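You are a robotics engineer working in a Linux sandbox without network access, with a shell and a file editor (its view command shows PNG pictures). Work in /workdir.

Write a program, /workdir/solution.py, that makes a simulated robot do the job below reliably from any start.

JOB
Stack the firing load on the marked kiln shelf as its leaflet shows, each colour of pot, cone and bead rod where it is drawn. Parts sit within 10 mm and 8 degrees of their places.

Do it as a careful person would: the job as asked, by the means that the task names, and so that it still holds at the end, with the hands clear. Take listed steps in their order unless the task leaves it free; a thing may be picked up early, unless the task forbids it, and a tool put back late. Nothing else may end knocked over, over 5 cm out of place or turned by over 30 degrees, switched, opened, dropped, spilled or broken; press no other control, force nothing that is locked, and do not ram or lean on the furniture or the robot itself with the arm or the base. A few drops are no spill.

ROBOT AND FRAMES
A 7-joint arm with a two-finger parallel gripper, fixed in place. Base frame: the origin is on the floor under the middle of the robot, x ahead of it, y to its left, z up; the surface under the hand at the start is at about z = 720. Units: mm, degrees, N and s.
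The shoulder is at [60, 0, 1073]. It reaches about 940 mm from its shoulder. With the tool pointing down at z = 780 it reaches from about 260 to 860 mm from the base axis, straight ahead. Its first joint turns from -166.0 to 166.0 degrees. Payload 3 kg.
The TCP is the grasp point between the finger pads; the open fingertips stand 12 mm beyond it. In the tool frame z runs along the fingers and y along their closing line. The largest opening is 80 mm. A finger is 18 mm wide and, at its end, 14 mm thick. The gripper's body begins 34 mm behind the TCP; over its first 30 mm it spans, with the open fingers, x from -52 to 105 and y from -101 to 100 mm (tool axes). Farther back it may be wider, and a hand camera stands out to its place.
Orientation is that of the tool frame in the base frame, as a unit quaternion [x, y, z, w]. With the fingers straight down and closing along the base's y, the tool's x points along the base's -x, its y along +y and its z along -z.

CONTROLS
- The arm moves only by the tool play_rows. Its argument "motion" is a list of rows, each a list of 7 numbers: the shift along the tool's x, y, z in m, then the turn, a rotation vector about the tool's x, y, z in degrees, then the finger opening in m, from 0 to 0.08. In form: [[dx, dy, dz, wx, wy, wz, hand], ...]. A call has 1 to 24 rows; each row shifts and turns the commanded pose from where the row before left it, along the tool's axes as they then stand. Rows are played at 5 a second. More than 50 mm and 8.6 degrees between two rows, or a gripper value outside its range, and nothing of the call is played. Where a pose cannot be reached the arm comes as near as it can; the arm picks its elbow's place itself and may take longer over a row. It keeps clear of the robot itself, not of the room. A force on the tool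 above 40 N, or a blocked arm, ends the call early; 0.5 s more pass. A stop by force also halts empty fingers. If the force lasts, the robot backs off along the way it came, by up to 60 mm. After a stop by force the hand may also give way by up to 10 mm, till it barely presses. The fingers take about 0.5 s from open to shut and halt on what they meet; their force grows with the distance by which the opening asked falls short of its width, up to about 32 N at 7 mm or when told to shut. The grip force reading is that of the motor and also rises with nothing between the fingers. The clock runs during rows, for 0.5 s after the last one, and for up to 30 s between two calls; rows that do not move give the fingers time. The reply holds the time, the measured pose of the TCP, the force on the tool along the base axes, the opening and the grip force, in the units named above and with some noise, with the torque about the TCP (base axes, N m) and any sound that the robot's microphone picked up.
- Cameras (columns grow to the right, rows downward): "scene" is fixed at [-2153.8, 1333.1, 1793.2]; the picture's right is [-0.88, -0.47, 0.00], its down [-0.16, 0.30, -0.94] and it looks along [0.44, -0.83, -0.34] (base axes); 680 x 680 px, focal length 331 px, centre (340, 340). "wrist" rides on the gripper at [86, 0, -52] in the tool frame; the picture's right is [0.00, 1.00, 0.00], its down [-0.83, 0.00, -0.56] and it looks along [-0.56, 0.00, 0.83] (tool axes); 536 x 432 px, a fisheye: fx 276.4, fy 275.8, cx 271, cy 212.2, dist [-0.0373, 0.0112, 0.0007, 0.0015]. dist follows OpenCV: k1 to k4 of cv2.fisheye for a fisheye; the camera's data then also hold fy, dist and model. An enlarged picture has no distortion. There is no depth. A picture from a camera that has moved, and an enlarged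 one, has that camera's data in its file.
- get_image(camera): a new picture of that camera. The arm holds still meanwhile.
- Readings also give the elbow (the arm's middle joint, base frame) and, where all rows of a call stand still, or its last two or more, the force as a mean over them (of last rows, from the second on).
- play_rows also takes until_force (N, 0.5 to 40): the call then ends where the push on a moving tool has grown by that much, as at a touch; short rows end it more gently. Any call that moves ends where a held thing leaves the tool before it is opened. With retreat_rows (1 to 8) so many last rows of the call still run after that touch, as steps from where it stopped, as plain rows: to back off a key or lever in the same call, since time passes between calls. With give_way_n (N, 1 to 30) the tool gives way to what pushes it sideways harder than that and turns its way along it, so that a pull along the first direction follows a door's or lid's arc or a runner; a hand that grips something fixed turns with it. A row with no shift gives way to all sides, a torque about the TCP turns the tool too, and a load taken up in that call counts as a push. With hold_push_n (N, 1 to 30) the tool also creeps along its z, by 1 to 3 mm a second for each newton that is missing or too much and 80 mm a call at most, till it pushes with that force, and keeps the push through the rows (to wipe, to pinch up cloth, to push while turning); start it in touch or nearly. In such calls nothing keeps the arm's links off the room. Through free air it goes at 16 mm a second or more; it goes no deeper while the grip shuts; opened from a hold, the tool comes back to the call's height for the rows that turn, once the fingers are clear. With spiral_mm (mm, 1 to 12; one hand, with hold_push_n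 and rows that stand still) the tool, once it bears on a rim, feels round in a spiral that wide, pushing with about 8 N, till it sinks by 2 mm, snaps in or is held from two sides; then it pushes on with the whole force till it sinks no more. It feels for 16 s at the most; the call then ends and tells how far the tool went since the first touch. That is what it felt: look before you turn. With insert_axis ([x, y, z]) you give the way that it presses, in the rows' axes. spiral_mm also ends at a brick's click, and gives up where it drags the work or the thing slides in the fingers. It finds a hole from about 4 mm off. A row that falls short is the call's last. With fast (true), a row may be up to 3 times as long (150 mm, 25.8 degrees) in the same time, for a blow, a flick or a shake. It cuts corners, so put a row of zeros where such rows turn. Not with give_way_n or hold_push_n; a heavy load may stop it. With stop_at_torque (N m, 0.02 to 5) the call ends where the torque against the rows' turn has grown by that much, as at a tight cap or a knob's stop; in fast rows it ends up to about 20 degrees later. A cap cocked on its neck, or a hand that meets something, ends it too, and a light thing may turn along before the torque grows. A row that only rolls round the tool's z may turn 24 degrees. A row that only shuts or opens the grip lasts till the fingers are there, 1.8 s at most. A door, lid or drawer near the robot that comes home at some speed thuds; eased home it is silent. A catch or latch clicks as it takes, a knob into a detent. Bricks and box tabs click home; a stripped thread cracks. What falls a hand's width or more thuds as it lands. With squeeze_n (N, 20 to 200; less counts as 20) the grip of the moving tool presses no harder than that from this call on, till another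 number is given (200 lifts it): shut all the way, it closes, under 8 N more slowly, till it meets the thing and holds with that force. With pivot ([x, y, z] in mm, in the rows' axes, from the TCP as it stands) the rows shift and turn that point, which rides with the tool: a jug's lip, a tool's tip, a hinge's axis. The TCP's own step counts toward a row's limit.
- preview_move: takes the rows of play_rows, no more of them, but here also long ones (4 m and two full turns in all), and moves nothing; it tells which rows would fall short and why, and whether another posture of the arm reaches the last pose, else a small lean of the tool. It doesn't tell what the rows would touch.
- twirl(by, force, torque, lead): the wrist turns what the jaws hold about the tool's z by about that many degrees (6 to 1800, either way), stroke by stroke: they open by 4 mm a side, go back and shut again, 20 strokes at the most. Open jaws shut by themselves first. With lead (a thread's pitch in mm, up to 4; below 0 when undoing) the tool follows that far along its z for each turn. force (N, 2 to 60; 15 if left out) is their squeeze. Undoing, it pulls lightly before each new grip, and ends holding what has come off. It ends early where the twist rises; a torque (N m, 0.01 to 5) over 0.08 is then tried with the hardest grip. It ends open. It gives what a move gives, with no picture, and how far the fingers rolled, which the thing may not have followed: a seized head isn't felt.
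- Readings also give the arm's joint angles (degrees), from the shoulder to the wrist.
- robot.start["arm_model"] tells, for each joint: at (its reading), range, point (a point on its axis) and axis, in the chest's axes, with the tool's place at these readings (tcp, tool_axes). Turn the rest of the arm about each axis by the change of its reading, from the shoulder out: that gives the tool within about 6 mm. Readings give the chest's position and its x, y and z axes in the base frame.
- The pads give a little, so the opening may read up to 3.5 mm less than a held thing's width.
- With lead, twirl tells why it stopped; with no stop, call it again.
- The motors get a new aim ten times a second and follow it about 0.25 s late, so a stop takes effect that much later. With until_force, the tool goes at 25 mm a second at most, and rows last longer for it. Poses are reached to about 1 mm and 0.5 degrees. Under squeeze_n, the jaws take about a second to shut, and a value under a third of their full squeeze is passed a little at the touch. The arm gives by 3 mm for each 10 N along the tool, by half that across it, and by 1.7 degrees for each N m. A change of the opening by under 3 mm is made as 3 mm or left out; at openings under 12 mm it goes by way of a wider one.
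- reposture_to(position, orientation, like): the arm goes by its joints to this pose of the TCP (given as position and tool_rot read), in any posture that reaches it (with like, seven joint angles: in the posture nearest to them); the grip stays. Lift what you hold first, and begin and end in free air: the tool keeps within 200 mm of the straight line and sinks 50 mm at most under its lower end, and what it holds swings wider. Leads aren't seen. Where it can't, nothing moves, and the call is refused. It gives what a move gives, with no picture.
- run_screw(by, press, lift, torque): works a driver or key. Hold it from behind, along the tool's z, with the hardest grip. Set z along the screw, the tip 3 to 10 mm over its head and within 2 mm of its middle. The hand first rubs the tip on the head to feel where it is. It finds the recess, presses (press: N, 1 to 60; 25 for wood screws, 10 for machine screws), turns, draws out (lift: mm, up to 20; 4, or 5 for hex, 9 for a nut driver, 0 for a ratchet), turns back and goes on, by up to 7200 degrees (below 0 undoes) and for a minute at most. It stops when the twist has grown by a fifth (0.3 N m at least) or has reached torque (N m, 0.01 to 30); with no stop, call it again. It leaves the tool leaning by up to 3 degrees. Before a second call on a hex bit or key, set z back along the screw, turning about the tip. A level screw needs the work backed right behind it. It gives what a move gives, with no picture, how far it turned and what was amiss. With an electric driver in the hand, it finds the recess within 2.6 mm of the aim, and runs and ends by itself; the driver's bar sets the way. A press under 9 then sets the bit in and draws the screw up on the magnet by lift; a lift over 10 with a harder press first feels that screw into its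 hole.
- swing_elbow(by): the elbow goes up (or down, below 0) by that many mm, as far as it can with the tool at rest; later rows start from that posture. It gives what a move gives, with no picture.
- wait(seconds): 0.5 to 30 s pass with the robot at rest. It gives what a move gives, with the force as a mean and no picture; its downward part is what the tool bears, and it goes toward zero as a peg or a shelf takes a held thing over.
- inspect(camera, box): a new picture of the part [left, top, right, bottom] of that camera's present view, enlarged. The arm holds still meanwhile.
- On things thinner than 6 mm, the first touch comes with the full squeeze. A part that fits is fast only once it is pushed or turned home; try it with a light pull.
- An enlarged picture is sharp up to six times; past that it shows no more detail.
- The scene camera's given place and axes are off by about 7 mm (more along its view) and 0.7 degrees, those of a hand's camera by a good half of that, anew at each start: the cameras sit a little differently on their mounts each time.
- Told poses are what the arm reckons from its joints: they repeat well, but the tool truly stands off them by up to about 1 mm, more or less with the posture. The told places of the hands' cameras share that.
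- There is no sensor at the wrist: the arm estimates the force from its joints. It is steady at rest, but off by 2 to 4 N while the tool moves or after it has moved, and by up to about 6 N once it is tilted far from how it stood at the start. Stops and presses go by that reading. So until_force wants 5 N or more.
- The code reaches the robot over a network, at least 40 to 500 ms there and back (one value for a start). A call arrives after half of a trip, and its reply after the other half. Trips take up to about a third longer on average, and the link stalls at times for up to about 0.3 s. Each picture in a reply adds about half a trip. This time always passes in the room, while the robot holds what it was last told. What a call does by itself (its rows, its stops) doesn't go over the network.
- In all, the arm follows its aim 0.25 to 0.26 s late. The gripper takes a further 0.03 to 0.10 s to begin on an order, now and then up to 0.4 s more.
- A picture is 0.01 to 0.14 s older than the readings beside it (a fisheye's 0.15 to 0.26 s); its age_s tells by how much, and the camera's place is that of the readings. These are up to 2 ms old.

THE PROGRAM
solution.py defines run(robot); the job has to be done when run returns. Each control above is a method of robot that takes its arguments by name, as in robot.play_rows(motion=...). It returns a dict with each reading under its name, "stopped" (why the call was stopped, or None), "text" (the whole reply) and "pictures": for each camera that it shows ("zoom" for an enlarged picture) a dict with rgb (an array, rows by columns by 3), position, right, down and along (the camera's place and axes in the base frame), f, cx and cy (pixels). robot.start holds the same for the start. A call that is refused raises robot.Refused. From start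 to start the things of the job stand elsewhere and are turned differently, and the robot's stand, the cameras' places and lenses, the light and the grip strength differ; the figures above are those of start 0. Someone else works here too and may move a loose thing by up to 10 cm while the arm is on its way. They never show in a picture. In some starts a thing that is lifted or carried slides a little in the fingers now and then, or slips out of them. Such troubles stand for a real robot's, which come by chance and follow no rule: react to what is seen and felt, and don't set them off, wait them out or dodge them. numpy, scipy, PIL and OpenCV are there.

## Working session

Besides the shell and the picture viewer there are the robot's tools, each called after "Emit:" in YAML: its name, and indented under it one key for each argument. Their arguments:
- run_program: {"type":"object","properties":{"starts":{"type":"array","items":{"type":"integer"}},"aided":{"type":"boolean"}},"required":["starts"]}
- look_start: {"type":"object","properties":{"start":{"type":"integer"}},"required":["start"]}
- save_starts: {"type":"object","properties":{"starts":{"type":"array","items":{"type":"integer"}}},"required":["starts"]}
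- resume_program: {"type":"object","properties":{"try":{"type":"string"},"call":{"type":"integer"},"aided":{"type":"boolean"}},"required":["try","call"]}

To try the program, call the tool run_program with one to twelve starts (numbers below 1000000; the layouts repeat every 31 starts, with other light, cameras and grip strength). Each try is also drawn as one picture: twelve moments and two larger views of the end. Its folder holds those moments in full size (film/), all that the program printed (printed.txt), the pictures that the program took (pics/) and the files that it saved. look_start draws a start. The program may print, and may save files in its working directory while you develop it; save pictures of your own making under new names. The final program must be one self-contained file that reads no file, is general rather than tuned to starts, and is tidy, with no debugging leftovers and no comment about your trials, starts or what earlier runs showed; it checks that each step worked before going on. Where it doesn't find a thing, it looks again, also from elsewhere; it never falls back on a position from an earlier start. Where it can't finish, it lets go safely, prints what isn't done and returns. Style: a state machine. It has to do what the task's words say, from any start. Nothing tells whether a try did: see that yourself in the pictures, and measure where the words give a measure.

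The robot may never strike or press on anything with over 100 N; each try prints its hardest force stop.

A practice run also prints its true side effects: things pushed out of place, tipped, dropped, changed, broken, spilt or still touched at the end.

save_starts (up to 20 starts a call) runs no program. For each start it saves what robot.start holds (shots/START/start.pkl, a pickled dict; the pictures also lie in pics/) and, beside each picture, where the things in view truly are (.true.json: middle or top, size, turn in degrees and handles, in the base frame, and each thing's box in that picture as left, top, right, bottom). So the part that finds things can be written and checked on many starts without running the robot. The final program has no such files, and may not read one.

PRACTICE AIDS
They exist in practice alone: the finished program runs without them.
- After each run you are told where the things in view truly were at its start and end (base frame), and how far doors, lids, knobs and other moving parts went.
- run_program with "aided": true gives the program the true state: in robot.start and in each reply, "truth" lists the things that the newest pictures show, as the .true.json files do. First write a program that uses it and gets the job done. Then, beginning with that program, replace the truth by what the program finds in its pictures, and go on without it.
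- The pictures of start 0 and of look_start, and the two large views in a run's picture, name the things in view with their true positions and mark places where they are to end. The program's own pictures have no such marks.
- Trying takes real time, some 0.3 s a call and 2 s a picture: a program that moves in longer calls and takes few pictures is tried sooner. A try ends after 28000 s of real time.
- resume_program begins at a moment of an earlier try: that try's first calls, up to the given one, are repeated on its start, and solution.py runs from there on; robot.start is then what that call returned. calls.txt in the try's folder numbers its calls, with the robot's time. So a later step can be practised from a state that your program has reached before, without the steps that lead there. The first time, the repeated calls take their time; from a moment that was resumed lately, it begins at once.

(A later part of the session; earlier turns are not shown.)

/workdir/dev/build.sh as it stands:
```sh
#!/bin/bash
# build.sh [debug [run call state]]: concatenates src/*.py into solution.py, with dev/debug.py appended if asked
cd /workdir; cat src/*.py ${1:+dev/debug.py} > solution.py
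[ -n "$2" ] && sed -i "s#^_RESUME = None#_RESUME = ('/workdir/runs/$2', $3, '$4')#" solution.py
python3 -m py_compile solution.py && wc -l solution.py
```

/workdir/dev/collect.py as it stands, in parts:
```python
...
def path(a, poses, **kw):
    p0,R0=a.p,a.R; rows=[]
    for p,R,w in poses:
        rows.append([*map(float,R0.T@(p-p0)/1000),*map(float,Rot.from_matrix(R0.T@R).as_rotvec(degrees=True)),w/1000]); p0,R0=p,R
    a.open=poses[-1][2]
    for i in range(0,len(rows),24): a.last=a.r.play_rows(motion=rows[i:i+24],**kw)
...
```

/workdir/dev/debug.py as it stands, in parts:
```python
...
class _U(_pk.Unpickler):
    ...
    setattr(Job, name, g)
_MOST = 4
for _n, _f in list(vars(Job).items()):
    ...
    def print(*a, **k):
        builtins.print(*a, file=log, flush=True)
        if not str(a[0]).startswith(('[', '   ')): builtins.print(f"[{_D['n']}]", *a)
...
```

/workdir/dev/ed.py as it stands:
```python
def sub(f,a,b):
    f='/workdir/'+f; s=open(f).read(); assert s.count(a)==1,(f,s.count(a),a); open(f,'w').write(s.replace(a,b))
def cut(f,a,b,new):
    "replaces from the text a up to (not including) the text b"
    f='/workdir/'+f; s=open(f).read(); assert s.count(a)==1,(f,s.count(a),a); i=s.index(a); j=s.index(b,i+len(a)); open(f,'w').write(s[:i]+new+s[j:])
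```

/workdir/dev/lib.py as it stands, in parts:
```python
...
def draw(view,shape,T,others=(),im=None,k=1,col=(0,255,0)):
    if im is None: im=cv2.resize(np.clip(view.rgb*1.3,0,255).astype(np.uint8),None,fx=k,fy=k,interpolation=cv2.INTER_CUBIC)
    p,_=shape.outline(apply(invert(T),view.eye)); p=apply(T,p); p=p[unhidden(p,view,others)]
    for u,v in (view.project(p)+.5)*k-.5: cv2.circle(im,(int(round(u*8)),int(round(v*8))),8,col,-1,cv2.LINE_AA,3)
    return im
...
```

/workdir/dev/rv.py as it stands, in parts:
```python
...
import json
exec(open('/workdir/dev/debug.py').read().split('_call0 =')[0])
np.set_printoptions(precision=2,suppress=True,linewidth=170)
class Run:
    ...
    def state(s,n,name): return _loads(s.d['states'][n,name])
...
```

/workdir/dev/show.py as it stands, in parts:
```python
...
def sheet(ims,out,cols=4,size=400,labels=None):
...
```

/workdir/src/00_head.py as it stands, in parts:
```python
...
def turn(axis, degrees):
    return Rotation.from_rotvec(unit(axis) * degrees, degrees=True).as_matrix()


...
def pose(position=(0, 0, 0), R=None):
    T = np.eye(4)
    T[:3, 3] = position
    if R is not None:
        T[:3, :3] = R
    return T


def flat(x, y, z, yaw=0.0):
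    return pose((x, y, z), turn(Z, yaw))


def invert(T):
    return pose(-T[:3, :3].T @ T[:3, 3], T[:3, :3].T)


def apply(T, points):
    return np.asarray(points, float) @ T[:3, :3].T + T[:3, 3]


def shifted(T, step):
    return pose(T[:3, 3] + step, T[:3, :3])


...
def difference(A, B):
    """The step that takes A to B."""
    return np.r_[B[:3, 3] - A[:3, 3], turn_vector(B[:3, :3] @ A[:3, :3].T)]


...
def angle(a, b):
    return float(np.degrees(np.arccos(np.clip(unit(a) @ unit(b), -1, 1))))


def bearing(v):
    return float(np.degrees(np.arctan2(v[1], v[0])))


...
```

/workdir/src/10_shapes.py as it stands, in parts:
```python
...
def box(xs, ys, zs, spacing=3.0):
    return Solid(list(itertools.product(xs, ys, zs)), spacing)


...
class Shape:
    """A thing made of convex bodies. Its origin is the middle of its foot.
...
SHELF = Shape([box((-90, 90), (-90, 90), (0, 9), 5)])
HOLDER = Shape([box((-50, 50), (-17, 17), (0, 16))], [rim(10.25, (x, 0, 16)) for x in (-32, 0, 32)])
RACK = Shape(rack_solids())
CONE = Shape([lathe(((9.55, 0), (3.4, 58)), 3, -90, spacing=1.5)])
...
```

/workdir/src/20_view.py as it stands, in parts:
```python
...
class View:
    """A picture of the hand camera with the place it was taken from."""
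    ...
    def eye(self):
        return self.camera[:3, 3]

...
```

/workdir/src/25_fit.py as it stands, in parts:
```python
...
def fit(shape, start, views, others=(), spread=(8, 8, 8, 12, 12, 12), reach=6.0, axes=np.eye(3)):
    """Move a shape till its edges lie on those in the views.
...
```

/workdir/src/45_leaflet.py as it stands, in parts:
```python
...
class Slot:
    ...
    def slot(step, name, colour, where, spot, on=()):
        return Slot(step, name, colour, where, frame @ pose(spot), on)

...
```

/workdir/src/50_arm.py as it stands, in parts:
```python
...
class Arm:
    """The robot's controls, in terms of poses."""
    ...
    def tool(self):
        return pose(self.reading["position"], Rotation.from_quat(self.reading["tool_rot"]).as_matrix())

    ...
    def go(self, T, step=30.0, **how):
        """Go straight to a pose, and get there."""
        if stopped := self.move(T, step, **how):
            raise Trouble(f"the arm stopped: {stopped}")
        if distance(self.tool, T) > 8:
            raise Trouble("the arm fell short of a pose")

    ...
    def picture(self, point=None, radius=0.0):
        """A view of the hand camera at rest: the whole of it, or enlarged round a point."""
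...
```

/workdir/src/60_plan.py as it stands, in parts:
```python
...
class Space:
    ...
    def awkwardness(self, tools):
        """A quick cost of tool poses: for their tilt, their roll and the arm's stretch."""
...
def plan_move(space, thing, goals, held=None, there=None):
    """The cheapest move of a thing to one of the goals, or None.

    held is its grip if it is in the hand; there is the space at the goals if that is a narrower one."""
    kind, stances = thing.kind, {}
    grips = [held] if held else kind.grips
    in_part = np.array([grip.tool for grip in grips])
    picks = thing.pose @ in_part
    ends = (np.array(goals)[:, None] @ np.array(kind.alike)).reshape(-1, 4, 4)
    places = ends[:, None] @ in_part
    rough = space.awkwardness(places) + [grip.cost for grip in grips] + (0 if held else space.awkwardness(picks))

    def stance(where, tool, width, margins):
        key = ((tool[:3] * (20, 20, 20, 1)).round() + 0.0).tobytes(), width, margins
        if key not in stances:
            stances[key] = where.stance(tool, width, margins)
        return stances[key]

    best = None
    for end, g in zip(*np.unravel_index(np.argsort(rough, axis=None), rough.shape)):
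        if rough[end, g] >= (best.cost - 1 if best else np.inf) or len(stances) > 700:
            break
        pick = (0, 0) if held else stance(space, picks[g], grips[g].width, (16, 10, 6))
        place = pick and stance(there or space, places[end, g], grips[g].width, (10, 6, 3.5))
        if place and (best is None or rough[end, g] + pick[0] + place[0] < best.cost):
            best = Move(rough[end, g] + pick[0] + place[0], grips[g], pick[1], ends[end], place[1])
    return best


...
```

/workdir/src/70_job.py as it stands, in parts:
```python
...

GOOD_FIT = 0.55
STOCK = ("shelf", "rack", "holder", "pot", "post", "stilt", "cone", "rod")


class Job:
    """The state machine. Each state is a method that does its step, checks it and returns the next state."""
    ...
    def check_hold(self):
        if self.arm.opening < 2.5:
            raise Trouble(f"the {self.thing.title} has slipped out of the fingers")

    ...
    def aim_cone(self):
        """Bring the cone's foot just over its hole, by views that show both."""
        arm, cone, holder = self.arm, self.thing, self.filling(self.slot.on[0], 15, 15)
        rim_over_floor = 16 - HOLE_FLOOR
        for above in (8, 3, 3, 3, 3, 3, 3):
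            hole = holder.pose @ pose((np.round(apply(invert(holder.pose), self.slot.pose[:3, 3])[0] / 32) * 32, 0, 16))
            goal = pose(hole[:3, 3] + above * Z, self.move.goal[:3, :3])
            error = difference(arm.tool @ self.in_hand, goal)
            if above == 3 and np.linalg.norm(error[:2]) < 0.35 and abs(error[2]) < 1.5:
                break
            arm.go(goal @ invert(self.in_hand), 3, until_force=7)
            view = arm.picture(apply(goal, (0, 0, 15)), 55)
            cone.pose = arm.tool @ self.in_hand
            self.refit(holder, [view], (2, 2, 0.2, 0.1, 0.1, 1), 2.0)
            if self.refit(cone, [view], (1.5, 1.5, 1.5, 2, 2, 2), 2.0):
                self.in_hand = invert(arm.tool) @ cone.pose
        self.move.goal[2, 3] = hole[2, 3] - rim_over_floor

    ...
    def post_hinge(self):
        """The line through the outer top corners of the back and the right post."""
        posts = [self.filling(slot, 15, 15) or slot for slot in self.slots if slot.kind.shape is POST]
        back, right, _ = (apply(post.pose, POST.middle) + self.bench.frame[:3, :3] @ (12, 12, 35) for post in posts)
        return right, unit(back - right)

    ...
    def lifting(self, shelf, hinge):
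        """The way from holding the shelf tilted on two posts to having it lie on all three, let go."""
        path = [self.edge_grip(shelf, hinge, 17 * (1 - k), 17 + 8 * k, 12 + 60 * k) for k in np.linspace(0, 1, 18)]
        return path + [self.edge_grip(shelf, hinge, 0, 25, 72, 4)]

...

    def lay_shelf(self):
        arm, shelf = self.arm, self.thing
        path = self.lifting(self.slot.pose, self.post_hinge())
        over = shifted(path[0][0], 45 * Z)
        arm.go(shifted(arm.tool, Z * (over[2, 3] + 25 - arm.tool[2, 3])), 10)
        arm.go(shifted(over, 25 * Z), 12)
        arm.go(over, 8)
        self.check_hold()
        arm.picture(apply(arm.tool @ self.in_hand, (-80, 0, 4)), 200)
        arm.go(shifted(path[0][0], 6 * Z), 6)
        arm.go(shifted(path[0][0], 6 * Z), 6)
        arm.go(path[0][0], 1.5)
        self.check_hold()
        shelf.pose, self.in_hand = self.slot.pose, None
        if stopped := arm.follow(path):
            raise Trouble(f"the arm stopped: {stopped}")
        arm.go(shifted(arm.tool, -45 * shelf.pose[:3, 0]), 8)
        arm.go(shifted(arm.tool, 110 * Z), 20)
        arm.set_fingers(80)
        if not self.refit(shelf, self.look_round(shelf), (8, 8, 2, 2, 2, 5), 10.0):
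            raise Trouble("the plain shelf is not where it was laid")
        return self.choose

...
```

```bash
cd /workdir; grep -n "inspect_load" runs/012_start1/log.txt | head; awk '/inspect_load/{n++} n>=1' runs/012_start1/log.txt | cut -c1-150
```

```text
126:[347 467s] inspect_load 
259:[662 928s] inspect_load 
[347 467s] inspect_load 
     #356 pot 1s3v m0.84 [-55.   31.   15.3] t0.1 y104.6 err [-0.4  0.5 -0.6] true 0 -104.0
     #356 pot 1s3v m0.84 [53.6 30.9 15.4] t0.2 y15.5 err [ 0.4  0.7 -0.5] true 0 -38.0
     #356 pot 1s3v m0.81 [  0.1 -38.6  15.5] t0.1 y30.3 err [ 0.4  0.3 -0.5] true 0 -23.0
     #356 post 1s3v m0.82 [-0.2 69.2 -0.1] t0.0 y0.2 err [ 0.3  0.7 -1. ] true 0 -135.0
     #356 post 1s3v m0.63 [ 66.9 -68.7  -0.2] t1.1 y-0.1 err [ 0.1  0.4 -1.2] true 0 -135.0
     #356 post 1s3v m0.75 [-68.2 -68.2  -0.2] t0.1 y-180.0 err [ 0.1  0.6 -1.1] true 0 -135.0
[356 480s] locate white shelf (on the posts)
     #362 shelf 1s2v m0.96 [-255.    15.3   31.3] t0.2 y0.0 err [ 0.9  0.6 -0.1] true 0 -45.0
     #362 shelf 1s2v m0.96 [-255.    15.3   31.3] t0.2 y0.0 err [ 0.9  0.6 -0.1] true 0 -45.0
[362 492s] plan_shelf 
[362 492s] lift_shelf 
[371 517s] lay_shelf 
     #389 shelf 1s2v m0.70 [ 7.6  1.5 69.8] t0.1 y0.7 err [ 0.   0.4 -0.6] true 0 -44.0
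[389 548s] locate white shelf (on the posts)
     #395 shelf 1s2v m0.70 [ 7.3  1.6 69.8] t0.1 y0.7 err [-0.1  0.6 -0.7] true 0 -44.0
     #395 shelf 1s2v m0.70 [ 7.3  1.6 69.8] t0.1 y0.7 err [-0.1  0.6 -0.7] true 0 -44.0
[395 558s] plan_shelf 
[395 558s] lift_shelf 
[404 578s] lay_shelf 
     #422 shelf 1s2v m0.67 [ 4.5  2.4 69.8] t0.1 y0.6 err [ 0.4  0.2 -0.6] true 0 -44.0
[422 604s] locate tan rack (back)
     #428 rack 2s2v m0.76 [ 122.7 -154.4   -8.6] t0.1 y148.8 err [ 0.4  0.7 -0.5] true 0 -76.0
     #428 rack 1s2v m0.76 [ 122.7 -154.4   -8.6] t0.1 y148.8 err [ 0.4  0.7 -0.5] true 0 -76.0
     cost 0.7 tilts 0 0 roll -37 -50 open 72 66 park False
[428 614s] pick 
     #431 rack 1s1v m0.76 [ 122.6 -154.4   -8.6] t0.3 y148.7 err [ 0.3  0.7 -0.5] true 0 -76.0
     held 55.5
[439 631s] set_down 
     #441 rack 1s1v m0.67 [  0.7  35.9 120.1] t0.2 y-179.7 err [0.4 0.7 0.2] true 1 -45.0
     stop 445 stopped in row 7 z 832.5 F [-0.9, 2.2, -2.3]
     down dz 0.9 slid [0. 0. 0. 0. 0. 0.] o 55.5
     #451 rack 1s1v m0.77 [ 0.7 36.1 79.9] t0.2 y-179.7 err [ 0.5  0.6 -0.1] true 0 -45.0
[451 645s] locate clay holder (front)
     #457 holder 2s2v m0.96 [314.7 -34.5  -8.6] t0.1 y74.8 err [ 0.  -0.1 -0.5] true 0 -150.0
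     #457 holder 1s2v m0.96 [314.7 -34.5  -8.6] t0.1 y74.8 err [ 0.  -0.1 -0.5] true 0 -150.0
     cost 0.6 tilts 0 0 roll 25 -51 open 50 44 park False
[457 655s] pick 
     #460 holder 1s1v m0.94 [314.4 -34.4  -8.6] t0.3 y74.9 err [-0.2  0.2 -0.5] true 0 -150.0
     held 33.6
[469 674s] set_down 
     #471 holder 1s1v m0.91 [ -0.4 -49.6 119.4] t0.2 y-179.9 err [ 0.3 -0.2 -0.5] true 0 -45.0
     stop 475 stopped in row 8 z 832.2 F [0.1, 1.6, -2.5]
     down dz 0.1 slid [0. 0. 0. 0. 0. 0.] o 33.6
     #481 holder 1s1v m0.97 [ -0.5 -49.6  79.3] t0.1 y179.6 err [ 0.2 -0.1 -0.6] true 0 -45.0
[481 687s] locate red cone (left)
     #487 cone 1s2v m0.89 [-174.9 -120.    -8.7] t0.1 y120.3 err [ 1.9  2.3 -0.6] true 0 -45.0
     #487 cone 4s2v m0.89 [-174.9 -120.    -8.7] t0.1 y120.3 err [ 1.9  2.3 -0.6] true 0 -45.0
     cost 1.4 tilts 0 0 roll -88 13 open 24.8 18.8 park False
[487 697s] pick 
     #490 cone 1s1v m0.85 [-175.2 -119.7   -8.6] t0.3 y120.8 err [ 1.8  2.7 -0.5] true 0 -45.0
     held 7.5
[498 716s] set_down 
     #500 cone 1s1v m0.94 [-32.8 -49.5 124. ] t0.9 y0.2 err [ 0.7 -2.6  0.1] true 1 -165.0
     #503 holder 1s1v m0.95 [ -0.6 -50.   79.4] t0.1 y179.5 err [-0.2 -0.3 -0.5] true 0 -45.0
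     #503 cone 1s1v m0.97 [-32.4 -49.5 103.4] t0.8 y-0.2 err [ 1.  -2.7  0.5] true 1 -165.0
     #506 holder 1s1v m0.96 [ -0.6 -50.   79.4] t0.1 y179.5 err [-0.1 -0.3 -0.5] true 0 -45.0
     #506 cone 1s1v m0.96 [-33.4 -50.   98.6] t0.6 y-0.0 err [ 0.7 -2.4  0.7] true 0 -165.0
     #509 holder 1s1v m0.95 [ -0.6 -50.1  79.5] t0.1 y179.6 err [-0.3 -0.4 -0.5] true 0 -45.0
     #509 cone 1s1v m0.94 [-32.2 -49.8  98.8] t0.2 y-0.0 err [ 0.6 -2.8  0.9] true 0 -165.0
     #512 holder 1s1v m0.96 [ -0.9 -50.   79.4] t0.1 y179.5 err [-0.4 -0.1 -0.5] true 0 -45.0
     #512 cone 1s1v m0.96 [-32.4 -49.8  97.8] t0.3 y-0.0 err [ 0.4 -2.8  0.9] true 0 -165.0
     #515 holder 1s1v m0.94 [ -0.9 -49.8  79.5] t0.1 y179.6 err [-0.2 -0.  -0.4] true 0 -45.0
     #515 cone 1s1v m0.97 [-33.3 -50.6  99. ] t0.3 y0.1 err [ 0.5 -2.6  1.1] true 1 -165.0
     #518 holder 1s1v m0.96 [ -0.6 -49.9  79.5] t0.1 y179.5 err [-0.1 -0.3 -0.4] true 0 -45.0
     #518 cone 1s1v m0.97 [-31.8 -49.1  98.4] t0.3 y0.1 err [ 0.3 -3.5  0.5] true 1 -165.0
     #521 holder 1s1v m0.96 [ -0.6 -49.9  79.5] t0.2 y179.6 err [-0.1 -0.2 -0.4] true 0 -45.0
     #521 cone 1s1v m0.97 [-33.1 -49.5  98.5] t0.4 y0.1 err [ 0.3 -3.2  0.5] true 0 -165.0
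     stop 522 stopped in row 1 z 867.4 F [-1.8, 1.4, -0.4]
     down dz 1.2 slid [-0.1  0.5 -1.4 -0.8 -1.   0. ] o 7.5
     #528 cone 1s1v m0.93 [-33.5 -48.6  83.5] t0.1 y1.4 err [ 0.5 -2.1 -0.4] true 0 -165.0
[528 746s] locate yellow cone (middle)
     #534 cone 1s2v m0.87 [-135.  -155.    -8.2] t0.2 y120.1 err [ 2.5  2.4 -0.1] true 0 -45.0
     #534 cone 4s2v m0.87 [-135.  -155.    -8.2] t0.2 y120.2 err [ 2.5  2.4 -0.1] true 0 -45.0
     cost 0.6 tilts 0 0 roll -32 -51 open 24.8 18.8 park False
[534 754s] pick 
     #537 cone 1s1v m0.81 [-134.7 -154.9   -8.2] t0.3 y119.5 err [ 2.7  2.2 -0.1] true 0 -45.0
     held 7.5
[546 771s] set_down 
     #548 cone 1s1v m0.97 [ -0.4 -49.4 123.6] t1.1 y119.6 err [2.7 1.5 0.7] true 1 -45.0
     #551 holder 1s1v m0.89 [ -0.5 -49.6  79.6] t0.2 y179.5 err [ 0.2 -0.1 -0.3] true 0 -45.0
     #551 cone 1s1v m0.96 [ -0.8 -48.8 103.7] t0.5 y119.6 err [2.8 1.5 0.8] true 0 -45.0
     #554 holder 1s1v m0.95 [ -0.4 -49.4  79.6] t0.2 y179.5 err [ 0.4 -0.1 -0.3] true 0 -45.0
     #554 cone 1s1v m0.95 [  0.6 -49.1  99. ] t0.4 y120.2 err [3.3 1.3 1.1] true 0 -44.0
     #557 holder 1s1v m0.91 [ -0.5 -49.6  79.6] t0.2 y179.5 err [ 0.2 -0.1 -0.4] true 0 -45.0
     #557 cone 1s1v m0.96 [ -0.2 -50.   98. ] t0.3 y120.3 err [3.3 1.4 1.1] true 0 -44.0
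     #560 holder 1s1v m0.94 [ -0.5 -49.6  79.6] t0.2 y179.5 err [ 0.2 -0.1 -0.3] true 0 -45.0
     #560 cone 1s1v m0.97 [ -1.4 -49.4  99.1] t0.3 y119.9 err [2.6 1.7 1.1] true 1 -45.0
     #563 holder 1s1v m0.93 [ -0.5 -49.5  79.6] t0.2 y179.5 err [ 0.2 -0.1 -0.3] true 0 -45.0
     #563 cone 1s1v m0.97 [ -0.3 -49.8  98.2] t0.3 y120.6 err [3.3 1.5 1.2] true 0 -44.0
     stop 564 stopped in row 1 z 868.1 F [-0.4, 0.1, -0.5]
     down dz 1.4 slid [-0.  -1.  -1.   0.6 -1.1 -0.2] o 7.5
     #570 cone 1s1v m0.94 [ -1.1 -49.9  83.7] t0.0 y120.0 err [ 1.6  2.2 -0.3] true 0 -44.0
[570 796s] locate grey cone (right)
     #576 cone 1s2v m0.85 [-175. -180.   -8.] t0.1 y120.6 err [1.6 1.9 0.1] true 0 -45.0
     #576 cone 4s2v m0.85 [-175. -180.   -8.] t0.1 y120.6 err [1.6 1.9 0.1] true 0 -45.0
     cost 0.6 tilts 0 0 roll -26 -54 open 24.8 18.8 park False
[576 806s] pick 
     #579 cone 1s1v m0.87 [-174.6 -179.9   -7.9] t0.2 y119.1 err [1.8 1.7 0.1] true 0 -45.0
     held 7.5
[588 825s] set_down 
     #590 cone 1s1v m0.98 [ 34.4 -48.8 123.3] t0.7 y119.6 err [2.5 1.5 0.4] true 0 -45.0
     #593 holder 1s1v m0.94 [ -0.5 -49.8  79.5] t0.2 y179.5 err [-0.  -0.2 -0.4] true 0 -45.0
     #593 cone 1s1v m0.98 [ 32.  -49.2 103.9] t0.6 y119.6 err [ 2.5  1.  -0. ] true 0 -45.0
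     #596 holder 1s1v m0.84 [ -0.8 -49.5  79.5] t0.2 y179.5 err [ 0.1  0.2 -0.4] true 0 -45.0
     #596 cone 1s1v m0.96 [ 31.1 -49.6  99. ] t0.2 y120.3 err [2.7 1.5 1.1] true 0 -44.0
     stop 597 stopped in row 1 z 868.0 F [-1.7, 0.0, -1.5]
     down dz 1.0 slid [ 0.3 -1.2 -0.6  0.5 -0.6  0.1] o 7.5
     #603 cone 1s1v m0.95 [ 30.8 -50.2  83.6] t0.1 y119.3 err [ 1.9  2.4 -0.4] true 0 -44.0
[603 843s] locate orange rod (front)
     #609 rod 1s2v m0.73 [ 315.  -111.3    4.3] t3.7 y-0.1 err [ 0.3 -0.2 -0.2] true 5 -45.0
     #609 rod 1s2v m0.74 [ 315.  -111.4    4.2] t4.8 y-0.1 err [ 0.3 -0.2 -0.2] true 5 -45.0
     cost 1.9 tilts 5 0 roll -85 -50 open 30.6 24.6 park False
[609 853s] pick 
     #612 rod 1s1v m0.77 [ 315.5 -110.9    4.7] t4.8 y0.0 err [ 1.  -0.3  0.2] true 5 -45.0
     held 13.8
[620 871s] set_down 
     #622 rod 1s1v m0.88 [  1.7  19.7 150. ] t0.1 y0.3 err [0.7 0.4 0.6] true 19 -45.0
     stop 626 stopped in row 9 z 859.9 F [-1.3, -1.3, -1.2]
     down dz -1.2 slid [0. 0. 0. 0. 0. 0.] o 13.8
     #632 rod 1s1v m0.91 [  1.2  19.8 108.7] t0.1 y0.2 err [ 0.4 -0.2  0.3] true 19 -45.0
[632 885s] locate purple rod (back)
     #638 rod 1s2v m0.82 [ 314.6 -160.9    4.3] t2.8 y-0.1 err [  94.9 -349.2 -104.1] true 19 -45.0
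     #638 rod 1s2v m0.83 [ 314.6 -161.2    4.3] t5.5 y-0.1 err [  94.9 -349.1 -104.2] true 19 -45.0
     cost 23.4 tilts 6 30 roll -88 -50 open 30.6 24.6 park False
[638 895s] pick 
     #641 rod 1s1v m0.83 [ 315.4 -160.8    4.8] t5.5 y0.0 err [  95.7 -349.4 -103.7] true 19 -45.0
     held 13.5
[650 915s] set_down 
     #652 rod 1s1v m0.85 [  0.8  48.3 150. ] t30.2 y0.1 err [22.9 23.1 40.5] true 19 -45.0
     stop 656 stopped in row 8 z 860.3 F [-1.9, -1.4, -0.4]
     down dz 0.1 slid [0. 0. 0. 0. 0. 0.] o 13.5
     #662 rod 1s1v m0.90 [  0.6  48.6 109.7] t30.0 y-0.0 err [23.  23.3  0.2] true 19 -45.0
[662 928s] inspect_load 
     #671 shelf 1s3v m0.66 [ 4.5  2.3 70.3] t0.2 y0.5 err [ 0.3  0.1 -0.2] true 0 -44.0
     #671 rack 1s3v m0.74 [ 0.6 35.8 79.5] t0.2 y180.0 err [ 0.2  0.6 -0.4] true 0 -45.0
     #671 holder 1s3v m0.86 [ -0.6 -49.8  79.2] t0.2 y179.6 err [-0.1 -0.2 -0.7] true 0 -45.0
     #671 cone 1s3v m0.85 [-33.4 -48.8  83.4] t0.1 y1.0 err [ 0.5 -2.2 -0.5] true 0 -165.0
     #671 cone 1s3v m0.84 [ -1.1 -49.9  83.5] t0.1 y121.3 err [ 1.5  2.2 -0.4] true 0 -44.0
     #671 cone 1s3v m0.89 [ 31.  -50.4  83.8] t0.1 y120.4 err [ 1.9  2.1 -0.2] true 0 -44.0
     #671 rod 1s3v m0.81 [  0.6  20.1 108.3] t0.6 y-0.1 err [ 0.1  0.4 -0.1] true 19 -45.0
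     #671 rod 1s3v m0.88 [  0.5  48.3 109.3] t30.2 y-0.0 err [22.7 23.2 -0.2] true 19 -45.0
[671 942s] finish 
The load is stacked as the leaflet shows.
calls 674 pics 134 real 1225 clock 946.5
```

View /workdir/runs/012_start1/film.png

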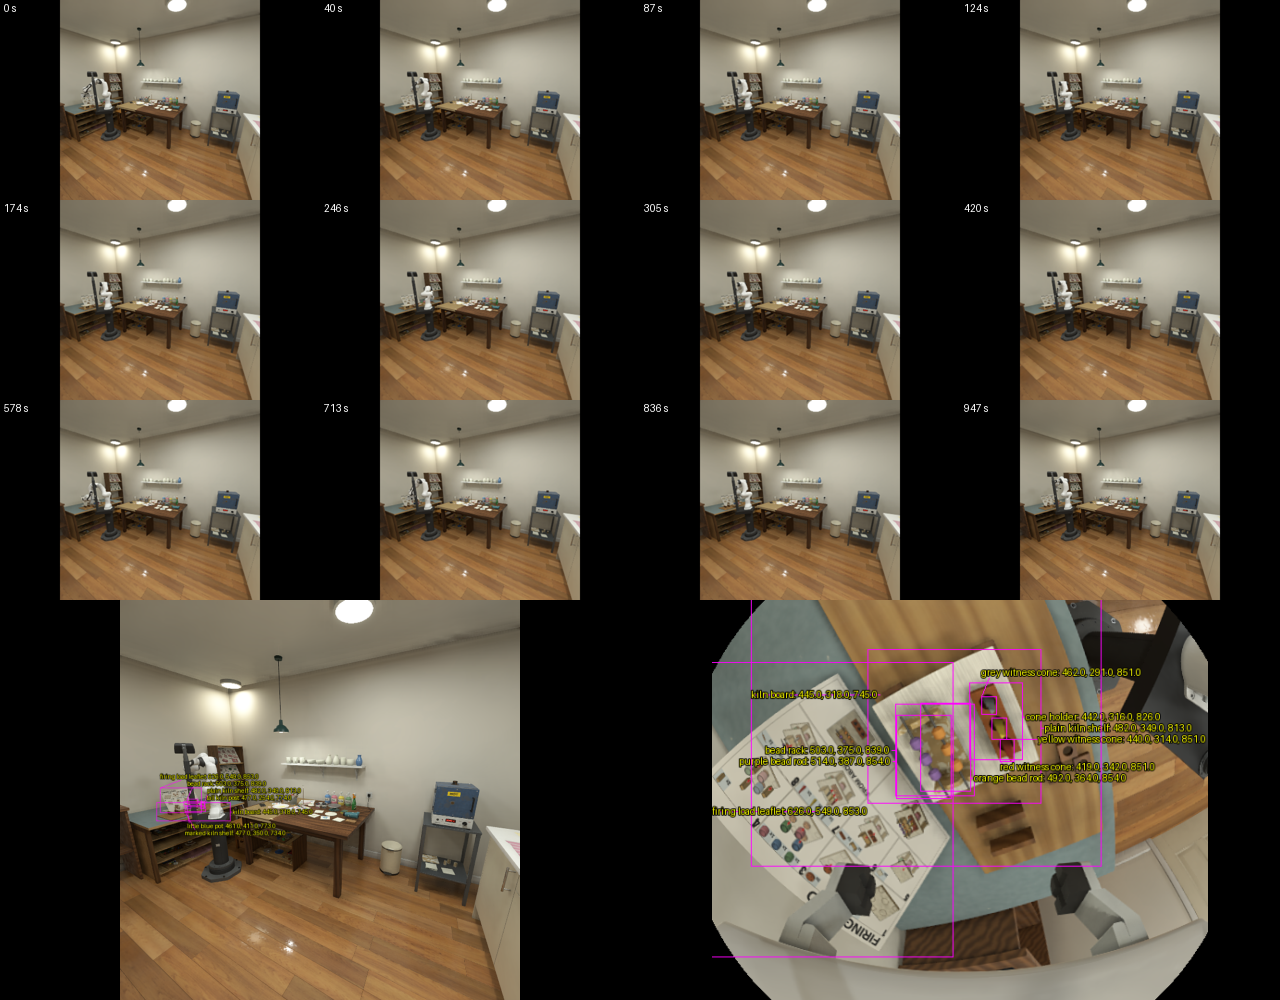

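```bash
cd /workdir/dev; export OMP_NUM_THREADS=1; sed -n '363,384p' ../runs/012_start1/calls.txt | tr '\n' ';'; cat > /tmp/t.py <<'E'
import sys; sys.path.insert(0,'/workdir/dev')
from rv import *
r=Run('012'); print([os.path.basename(k) for k in r.js if 362<int(os.path.basename(k)[:3])<425])
ims=[]
for n,st in ((371,'lay_shelf'),(404,'lay_shelf')):
    F=r.state(n,st)[0]
    for k in r.js:
        m=int(os.path.basename(k)[:3])
        if n-6<m<n+9:
            pic=r.pic(k); v=View(pic,np.eye(4),9,r.C)
            a=Arm(type('R',(),dict(start=r.d['start']))); v.tool=v.told@invert(a.camera_in_tool)
            ims.append(np.clip(v.rgb*1.3,0,255).astype(np.uint8)); print(m,pic['f'],pic['cx'],pic['cy'],v.rgb.shape)
sheet(ims,'v.png',2,600)
E
python3 /tmp/t.py
```

```text
363 498.5 s reposture_to;364 500.9 s play_rows;365 502.0 s wait;366 502.1 s inspect;367 504.7 s play_rows;368 511.1 s play_rows;369 513.7 s play_rows;370 515.1 s play_rows;371 516.9 s play_rows;372 519.1 s play_rows;373 524.1 s play_rows;374 525.5 s play_rows;375 526.6 s wait;376 526.7 s inspect;377 528.8 s play_rows;378 529.5 s play_rows;379 531.1 s play_rows;380 535.5 s play_rows;381 537.3 s play_rows;382 539.1 s play_rows;383 540.5 s play_rows;384 542.7 s reposture_to;['363_zoom', '366_zoom', '378_zoom', '389_zoom', '392_zoom', '395_zoom', '398_zoom', '401_zoom', '405_zoom', '409_zoom', '420_zoom']
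366 736.9 274.2 311.4 (536, 536, 3)
378 452.9 273.1 123.0 (536, 536, 3)
401 548.0 271.9 351.5 (536, 536, 3)
405 548.3 274.7 351.6 (536, 536, 3)
409 219.7 253.6 204.1 (536, 536, 3)
```

View /workdir/dev/v.png

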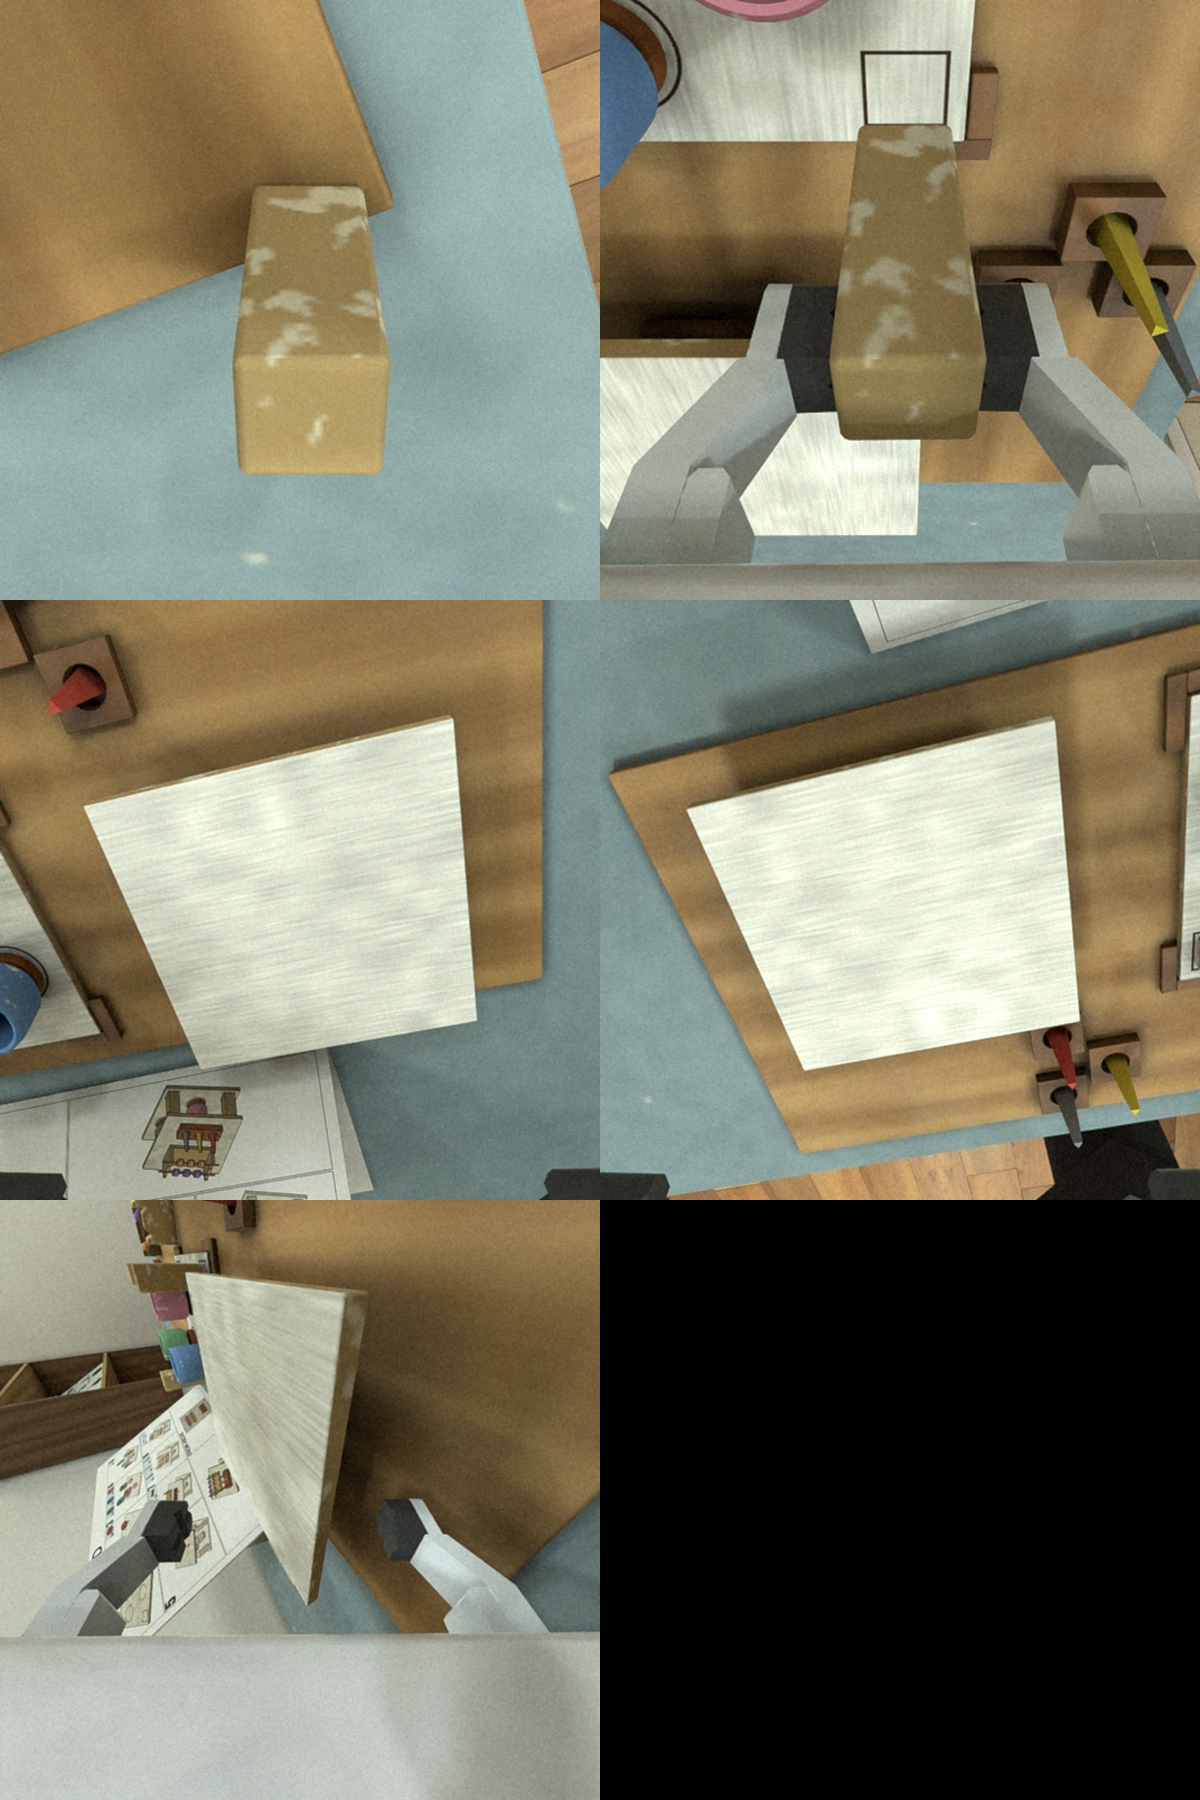

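```bash
cd /workdir/dev; export OMP_NUM_THREADS=1; cat > /tmp/t.py <<'E'
import sys; sys.path.insert(0,'/workdir/dev')
from rv import *
r=Run('012'); ims=[]
a=Arm(type('R',(),dict(start=r.d['start']))); F=r.state(371,'lay_shelf')[0]; H=F['in_hand']; print(H)
FINE=Shape([box((-90, 90), (-90, 90), (0, 9), 1.5)])
for k in r.js:
    m=int(os.path.basename(k)[:3])
    if 415<m<470 and r.js[k]['f']<260:
        pic=r.pic(k); v=View(pic,np.eye(4),9,r.C); v.tool=v.told@invert(a.camera_in_tool)
        T0=v.tool@H
        if angle(v.tool[:3,2],Z)>110: continue
        for dz in (0,4):
            T,s=fit(FINE,v.tool@pose((0,0,dz))@H,[v],spread=(4,1,5,1,3,1),reach=3,axes=v.tool[:3,:3]); print(m,s,difference(H,invert(v.tool)@T))
        ims+=[draw(v,FINE,T0),draw(v,FINE,T)]
sheet(ims,'v.png',2,600)
E
python3 /tmp/t.py
```

```text
[[  0.   -1.    0.  -10. ]
 [  0.    0.   -1.    4.5]
 [  1.    0.    0.   67.5]
 [  0.    0.    0.    1. ]]
420 0.8726260523042702 [-0.34  1.14  5.38 -0.38  0.07 -0.06]
420 0.878789809720115 [-0.35  1.11  5.31 -0.37  0.07 -0.04]
455 0.8754607056045745 [-1.28  1.08  2.34 -0.35  0.01 -0.02]
455 0.8749543507587683 [-1.28  1.08  2.46 -0.35  0.01 -0.02]
```

View /workdir/dev/v.png

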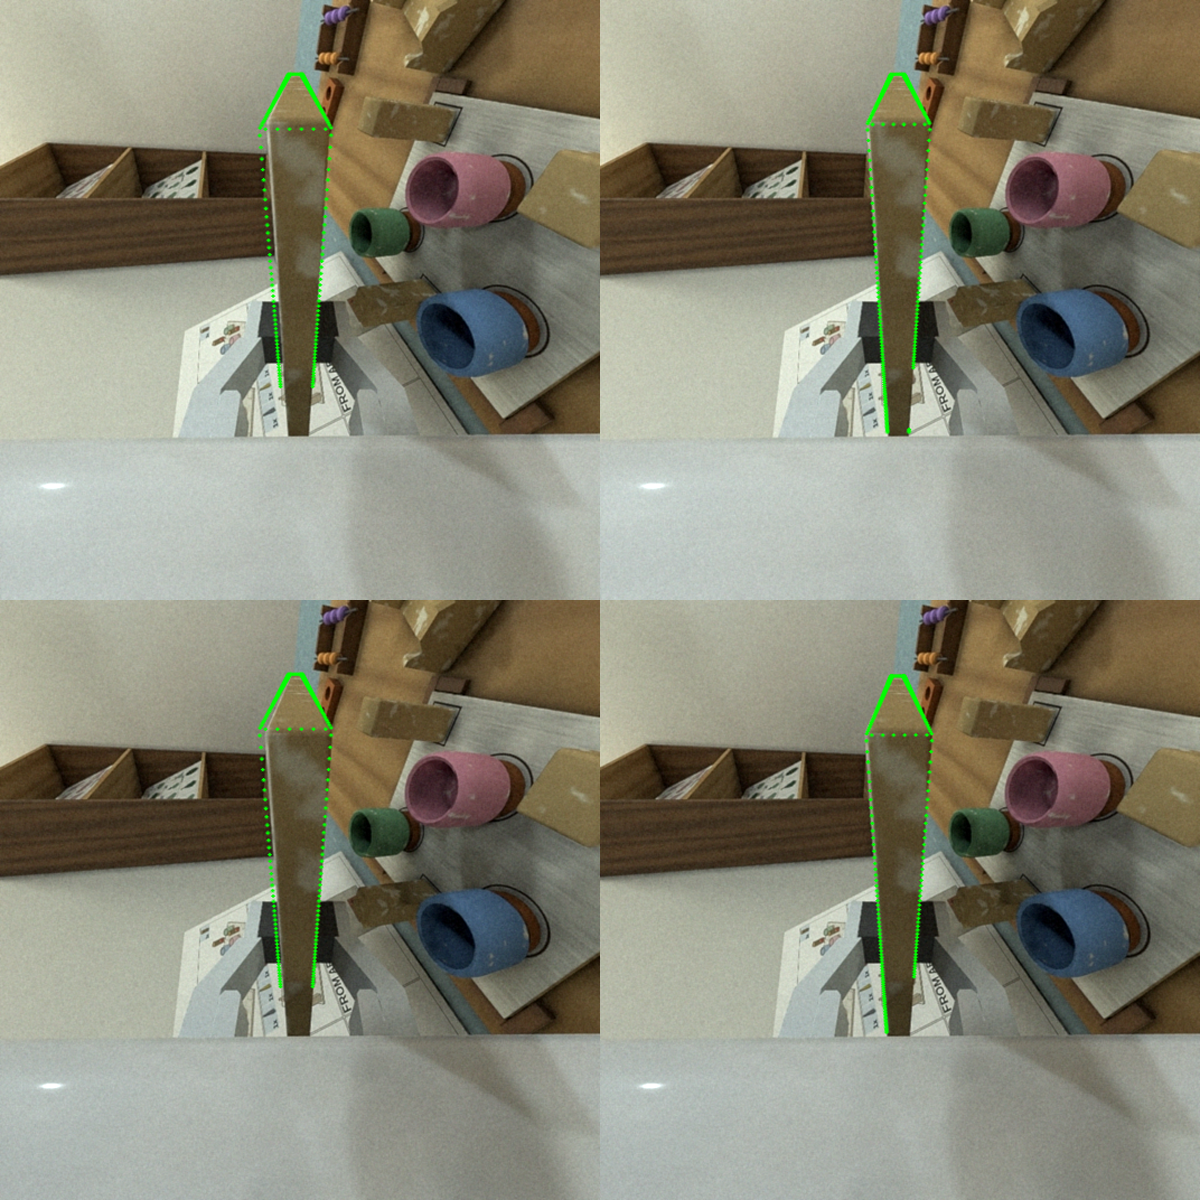

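```bash
cd /workdir/dev; export OMP_NUM_THREADS=1; python3 - <<'E'
from ed import *
J='src/70_job.py'; P='src/60_plan.py'; K='src/15_kinds.py'
sub('src/10_shapes.py','''HOLDER = Shape''','''SHELF_CLOSE_UP = Shape([box((-90, 90), (-90, 90), (0, 9), 1.5)])
HOLDER = Shape''')
cut(J,'''    def lay_shelf(self):''','''        shelf.pose, self.in_hand = self.slot.pose, None''','''    def shelf_slide(self):
        """Where the fingers have come to be on the shelf, against where they were meant to be."""
        arm = self.arm
        view = arm.picture(apply(arm.tool @ self.in_hand, (-80, 0, 4)), 200)
        self.check_hold()
        support, seen = 0.0, None
        for starts in ([(0, 4, 0)], itertools.product((-9, -4, 0, 4), (-2, 4, 10), (-8, -4, 0, 4, 8))):
            for x, z, by in starts if support < 0.8 else ():
                start = arm.tool @ pose((x, 0, z), turn(Y, by)) @ self.in_hand
                T, share = fit(SHELF_CLOSE_UP, start, [view], (), (3, 1, 4, 1, 3, 1), 5.0, arm.tool[:3, :3])
                support, seen = max((support, seen), (share, T), key=lambda found: found[0])
        slide = invert(seen) @ arm.tool @ self.in_hand if support > 0.6 else pose((-4, 0, 0))
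        return flat(*slide[:2, 3], 0, bearing(slide[:3, 0]))

    def lay_shelf(self):
        """Set the shelf's far side on two posts, then let its near edge down on the opening finger."""
        arm, shelf, hinge = self.arm, self.thing, self.post_hinge()
        over = shifted(self.lifting(self.slot.pose, hinge)[0][0], 45 * Z)
        arm.go(shifted(arm.tool, Z * (over[2, 3] - arm.tool[2, 3])), 10)
        arm.go(over, 12)
        arm.go(shifted(over, -25 * Z), 8)
        path = self.lifting(self.slot.pose @ pose(-SHELF_CREEP) @ self.shelf_slide(), hinge)
        arm.go(shifted(path[0][0], 6 * Z), 4)
        arm.go(shifted(path[0][0], 5 * Z), 4)
        arm.go(path[0][0], 1.5)
        self.check_hold()
''')
sub(J,'''GOOD_FIT = 0.55
''','''GOOD_FIT = 0.55
SHELF_CREEP = np.array([2.1, 1.1, 0])  # how far the plain shelf moves while its near edge is let down
''')
sub(J,'''np.linalg.norm(error[:2]) < 0.35''','''np.linalg.norm(error[:2]) < 0.55''')
sub(P,'''    def stance(where''','''    if kind.shape is CONE:
        rough += np.array([angle(end[:3, 0], thing.pose[:3, 0]) / 5 for end in ends])[:, None]

    def stance(where''')
s=open('../'+P).read().replace("space.awkwardness(picks))\n\n    if kind.shape","space.awkwardness(picks))\n    if kind.shape"); open('../'+P,'w').write(s)
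sub('dev/debug.py',"_MOST = 4","""_MOST = 6
_ss0 = Job.shelf_slide
def _ss(self):
    T = _ss0(self); print('     shelf slide', T[:3, 3], round(bearing(T[:3, 0]), 1)); return T
Job.shelf_slide = _ss""")
E
cat > /tmp/t.py <<'E'
import sys; sys.path.insert(0,'/workdir/dev')
from rv import *
b=None
r=Run('012'); F,C,w,rd=r.state(371,'lay_shelf'); j=Job(type('R',(),dict(start=r.d['start']))); j.__dict__.update(F)
p=j.lifting(j.slot.pose,j.post_hinge()); over=shifted(p[0][0],45*Z)
print('start z',rd['position'],'over',over[:3,3], 'low corner of shelf at over', (apply(over@j.in_hand,SHELF.corners)[:,2].min()), 'while at start tilt', apply(shifted(pose(rd['position'],Rotation.from_quat(rd['tool_rot']).as_matrix()),Z*(over[2,3]-rd['position'][2]))@j.in_hand,SHELF.corners)[:,2].min())
E
python3 /tmp/t.py
```

```text
start z [258.5, 576.5, 842.5] over [429.04 389.09 891.4 ] low corner of shelf at over 832.869256578937 while at start tilt 833.3649198824944
```

```bash
cd /workdir; dev/build.sh debug
```

```text
1912 solution.py
```

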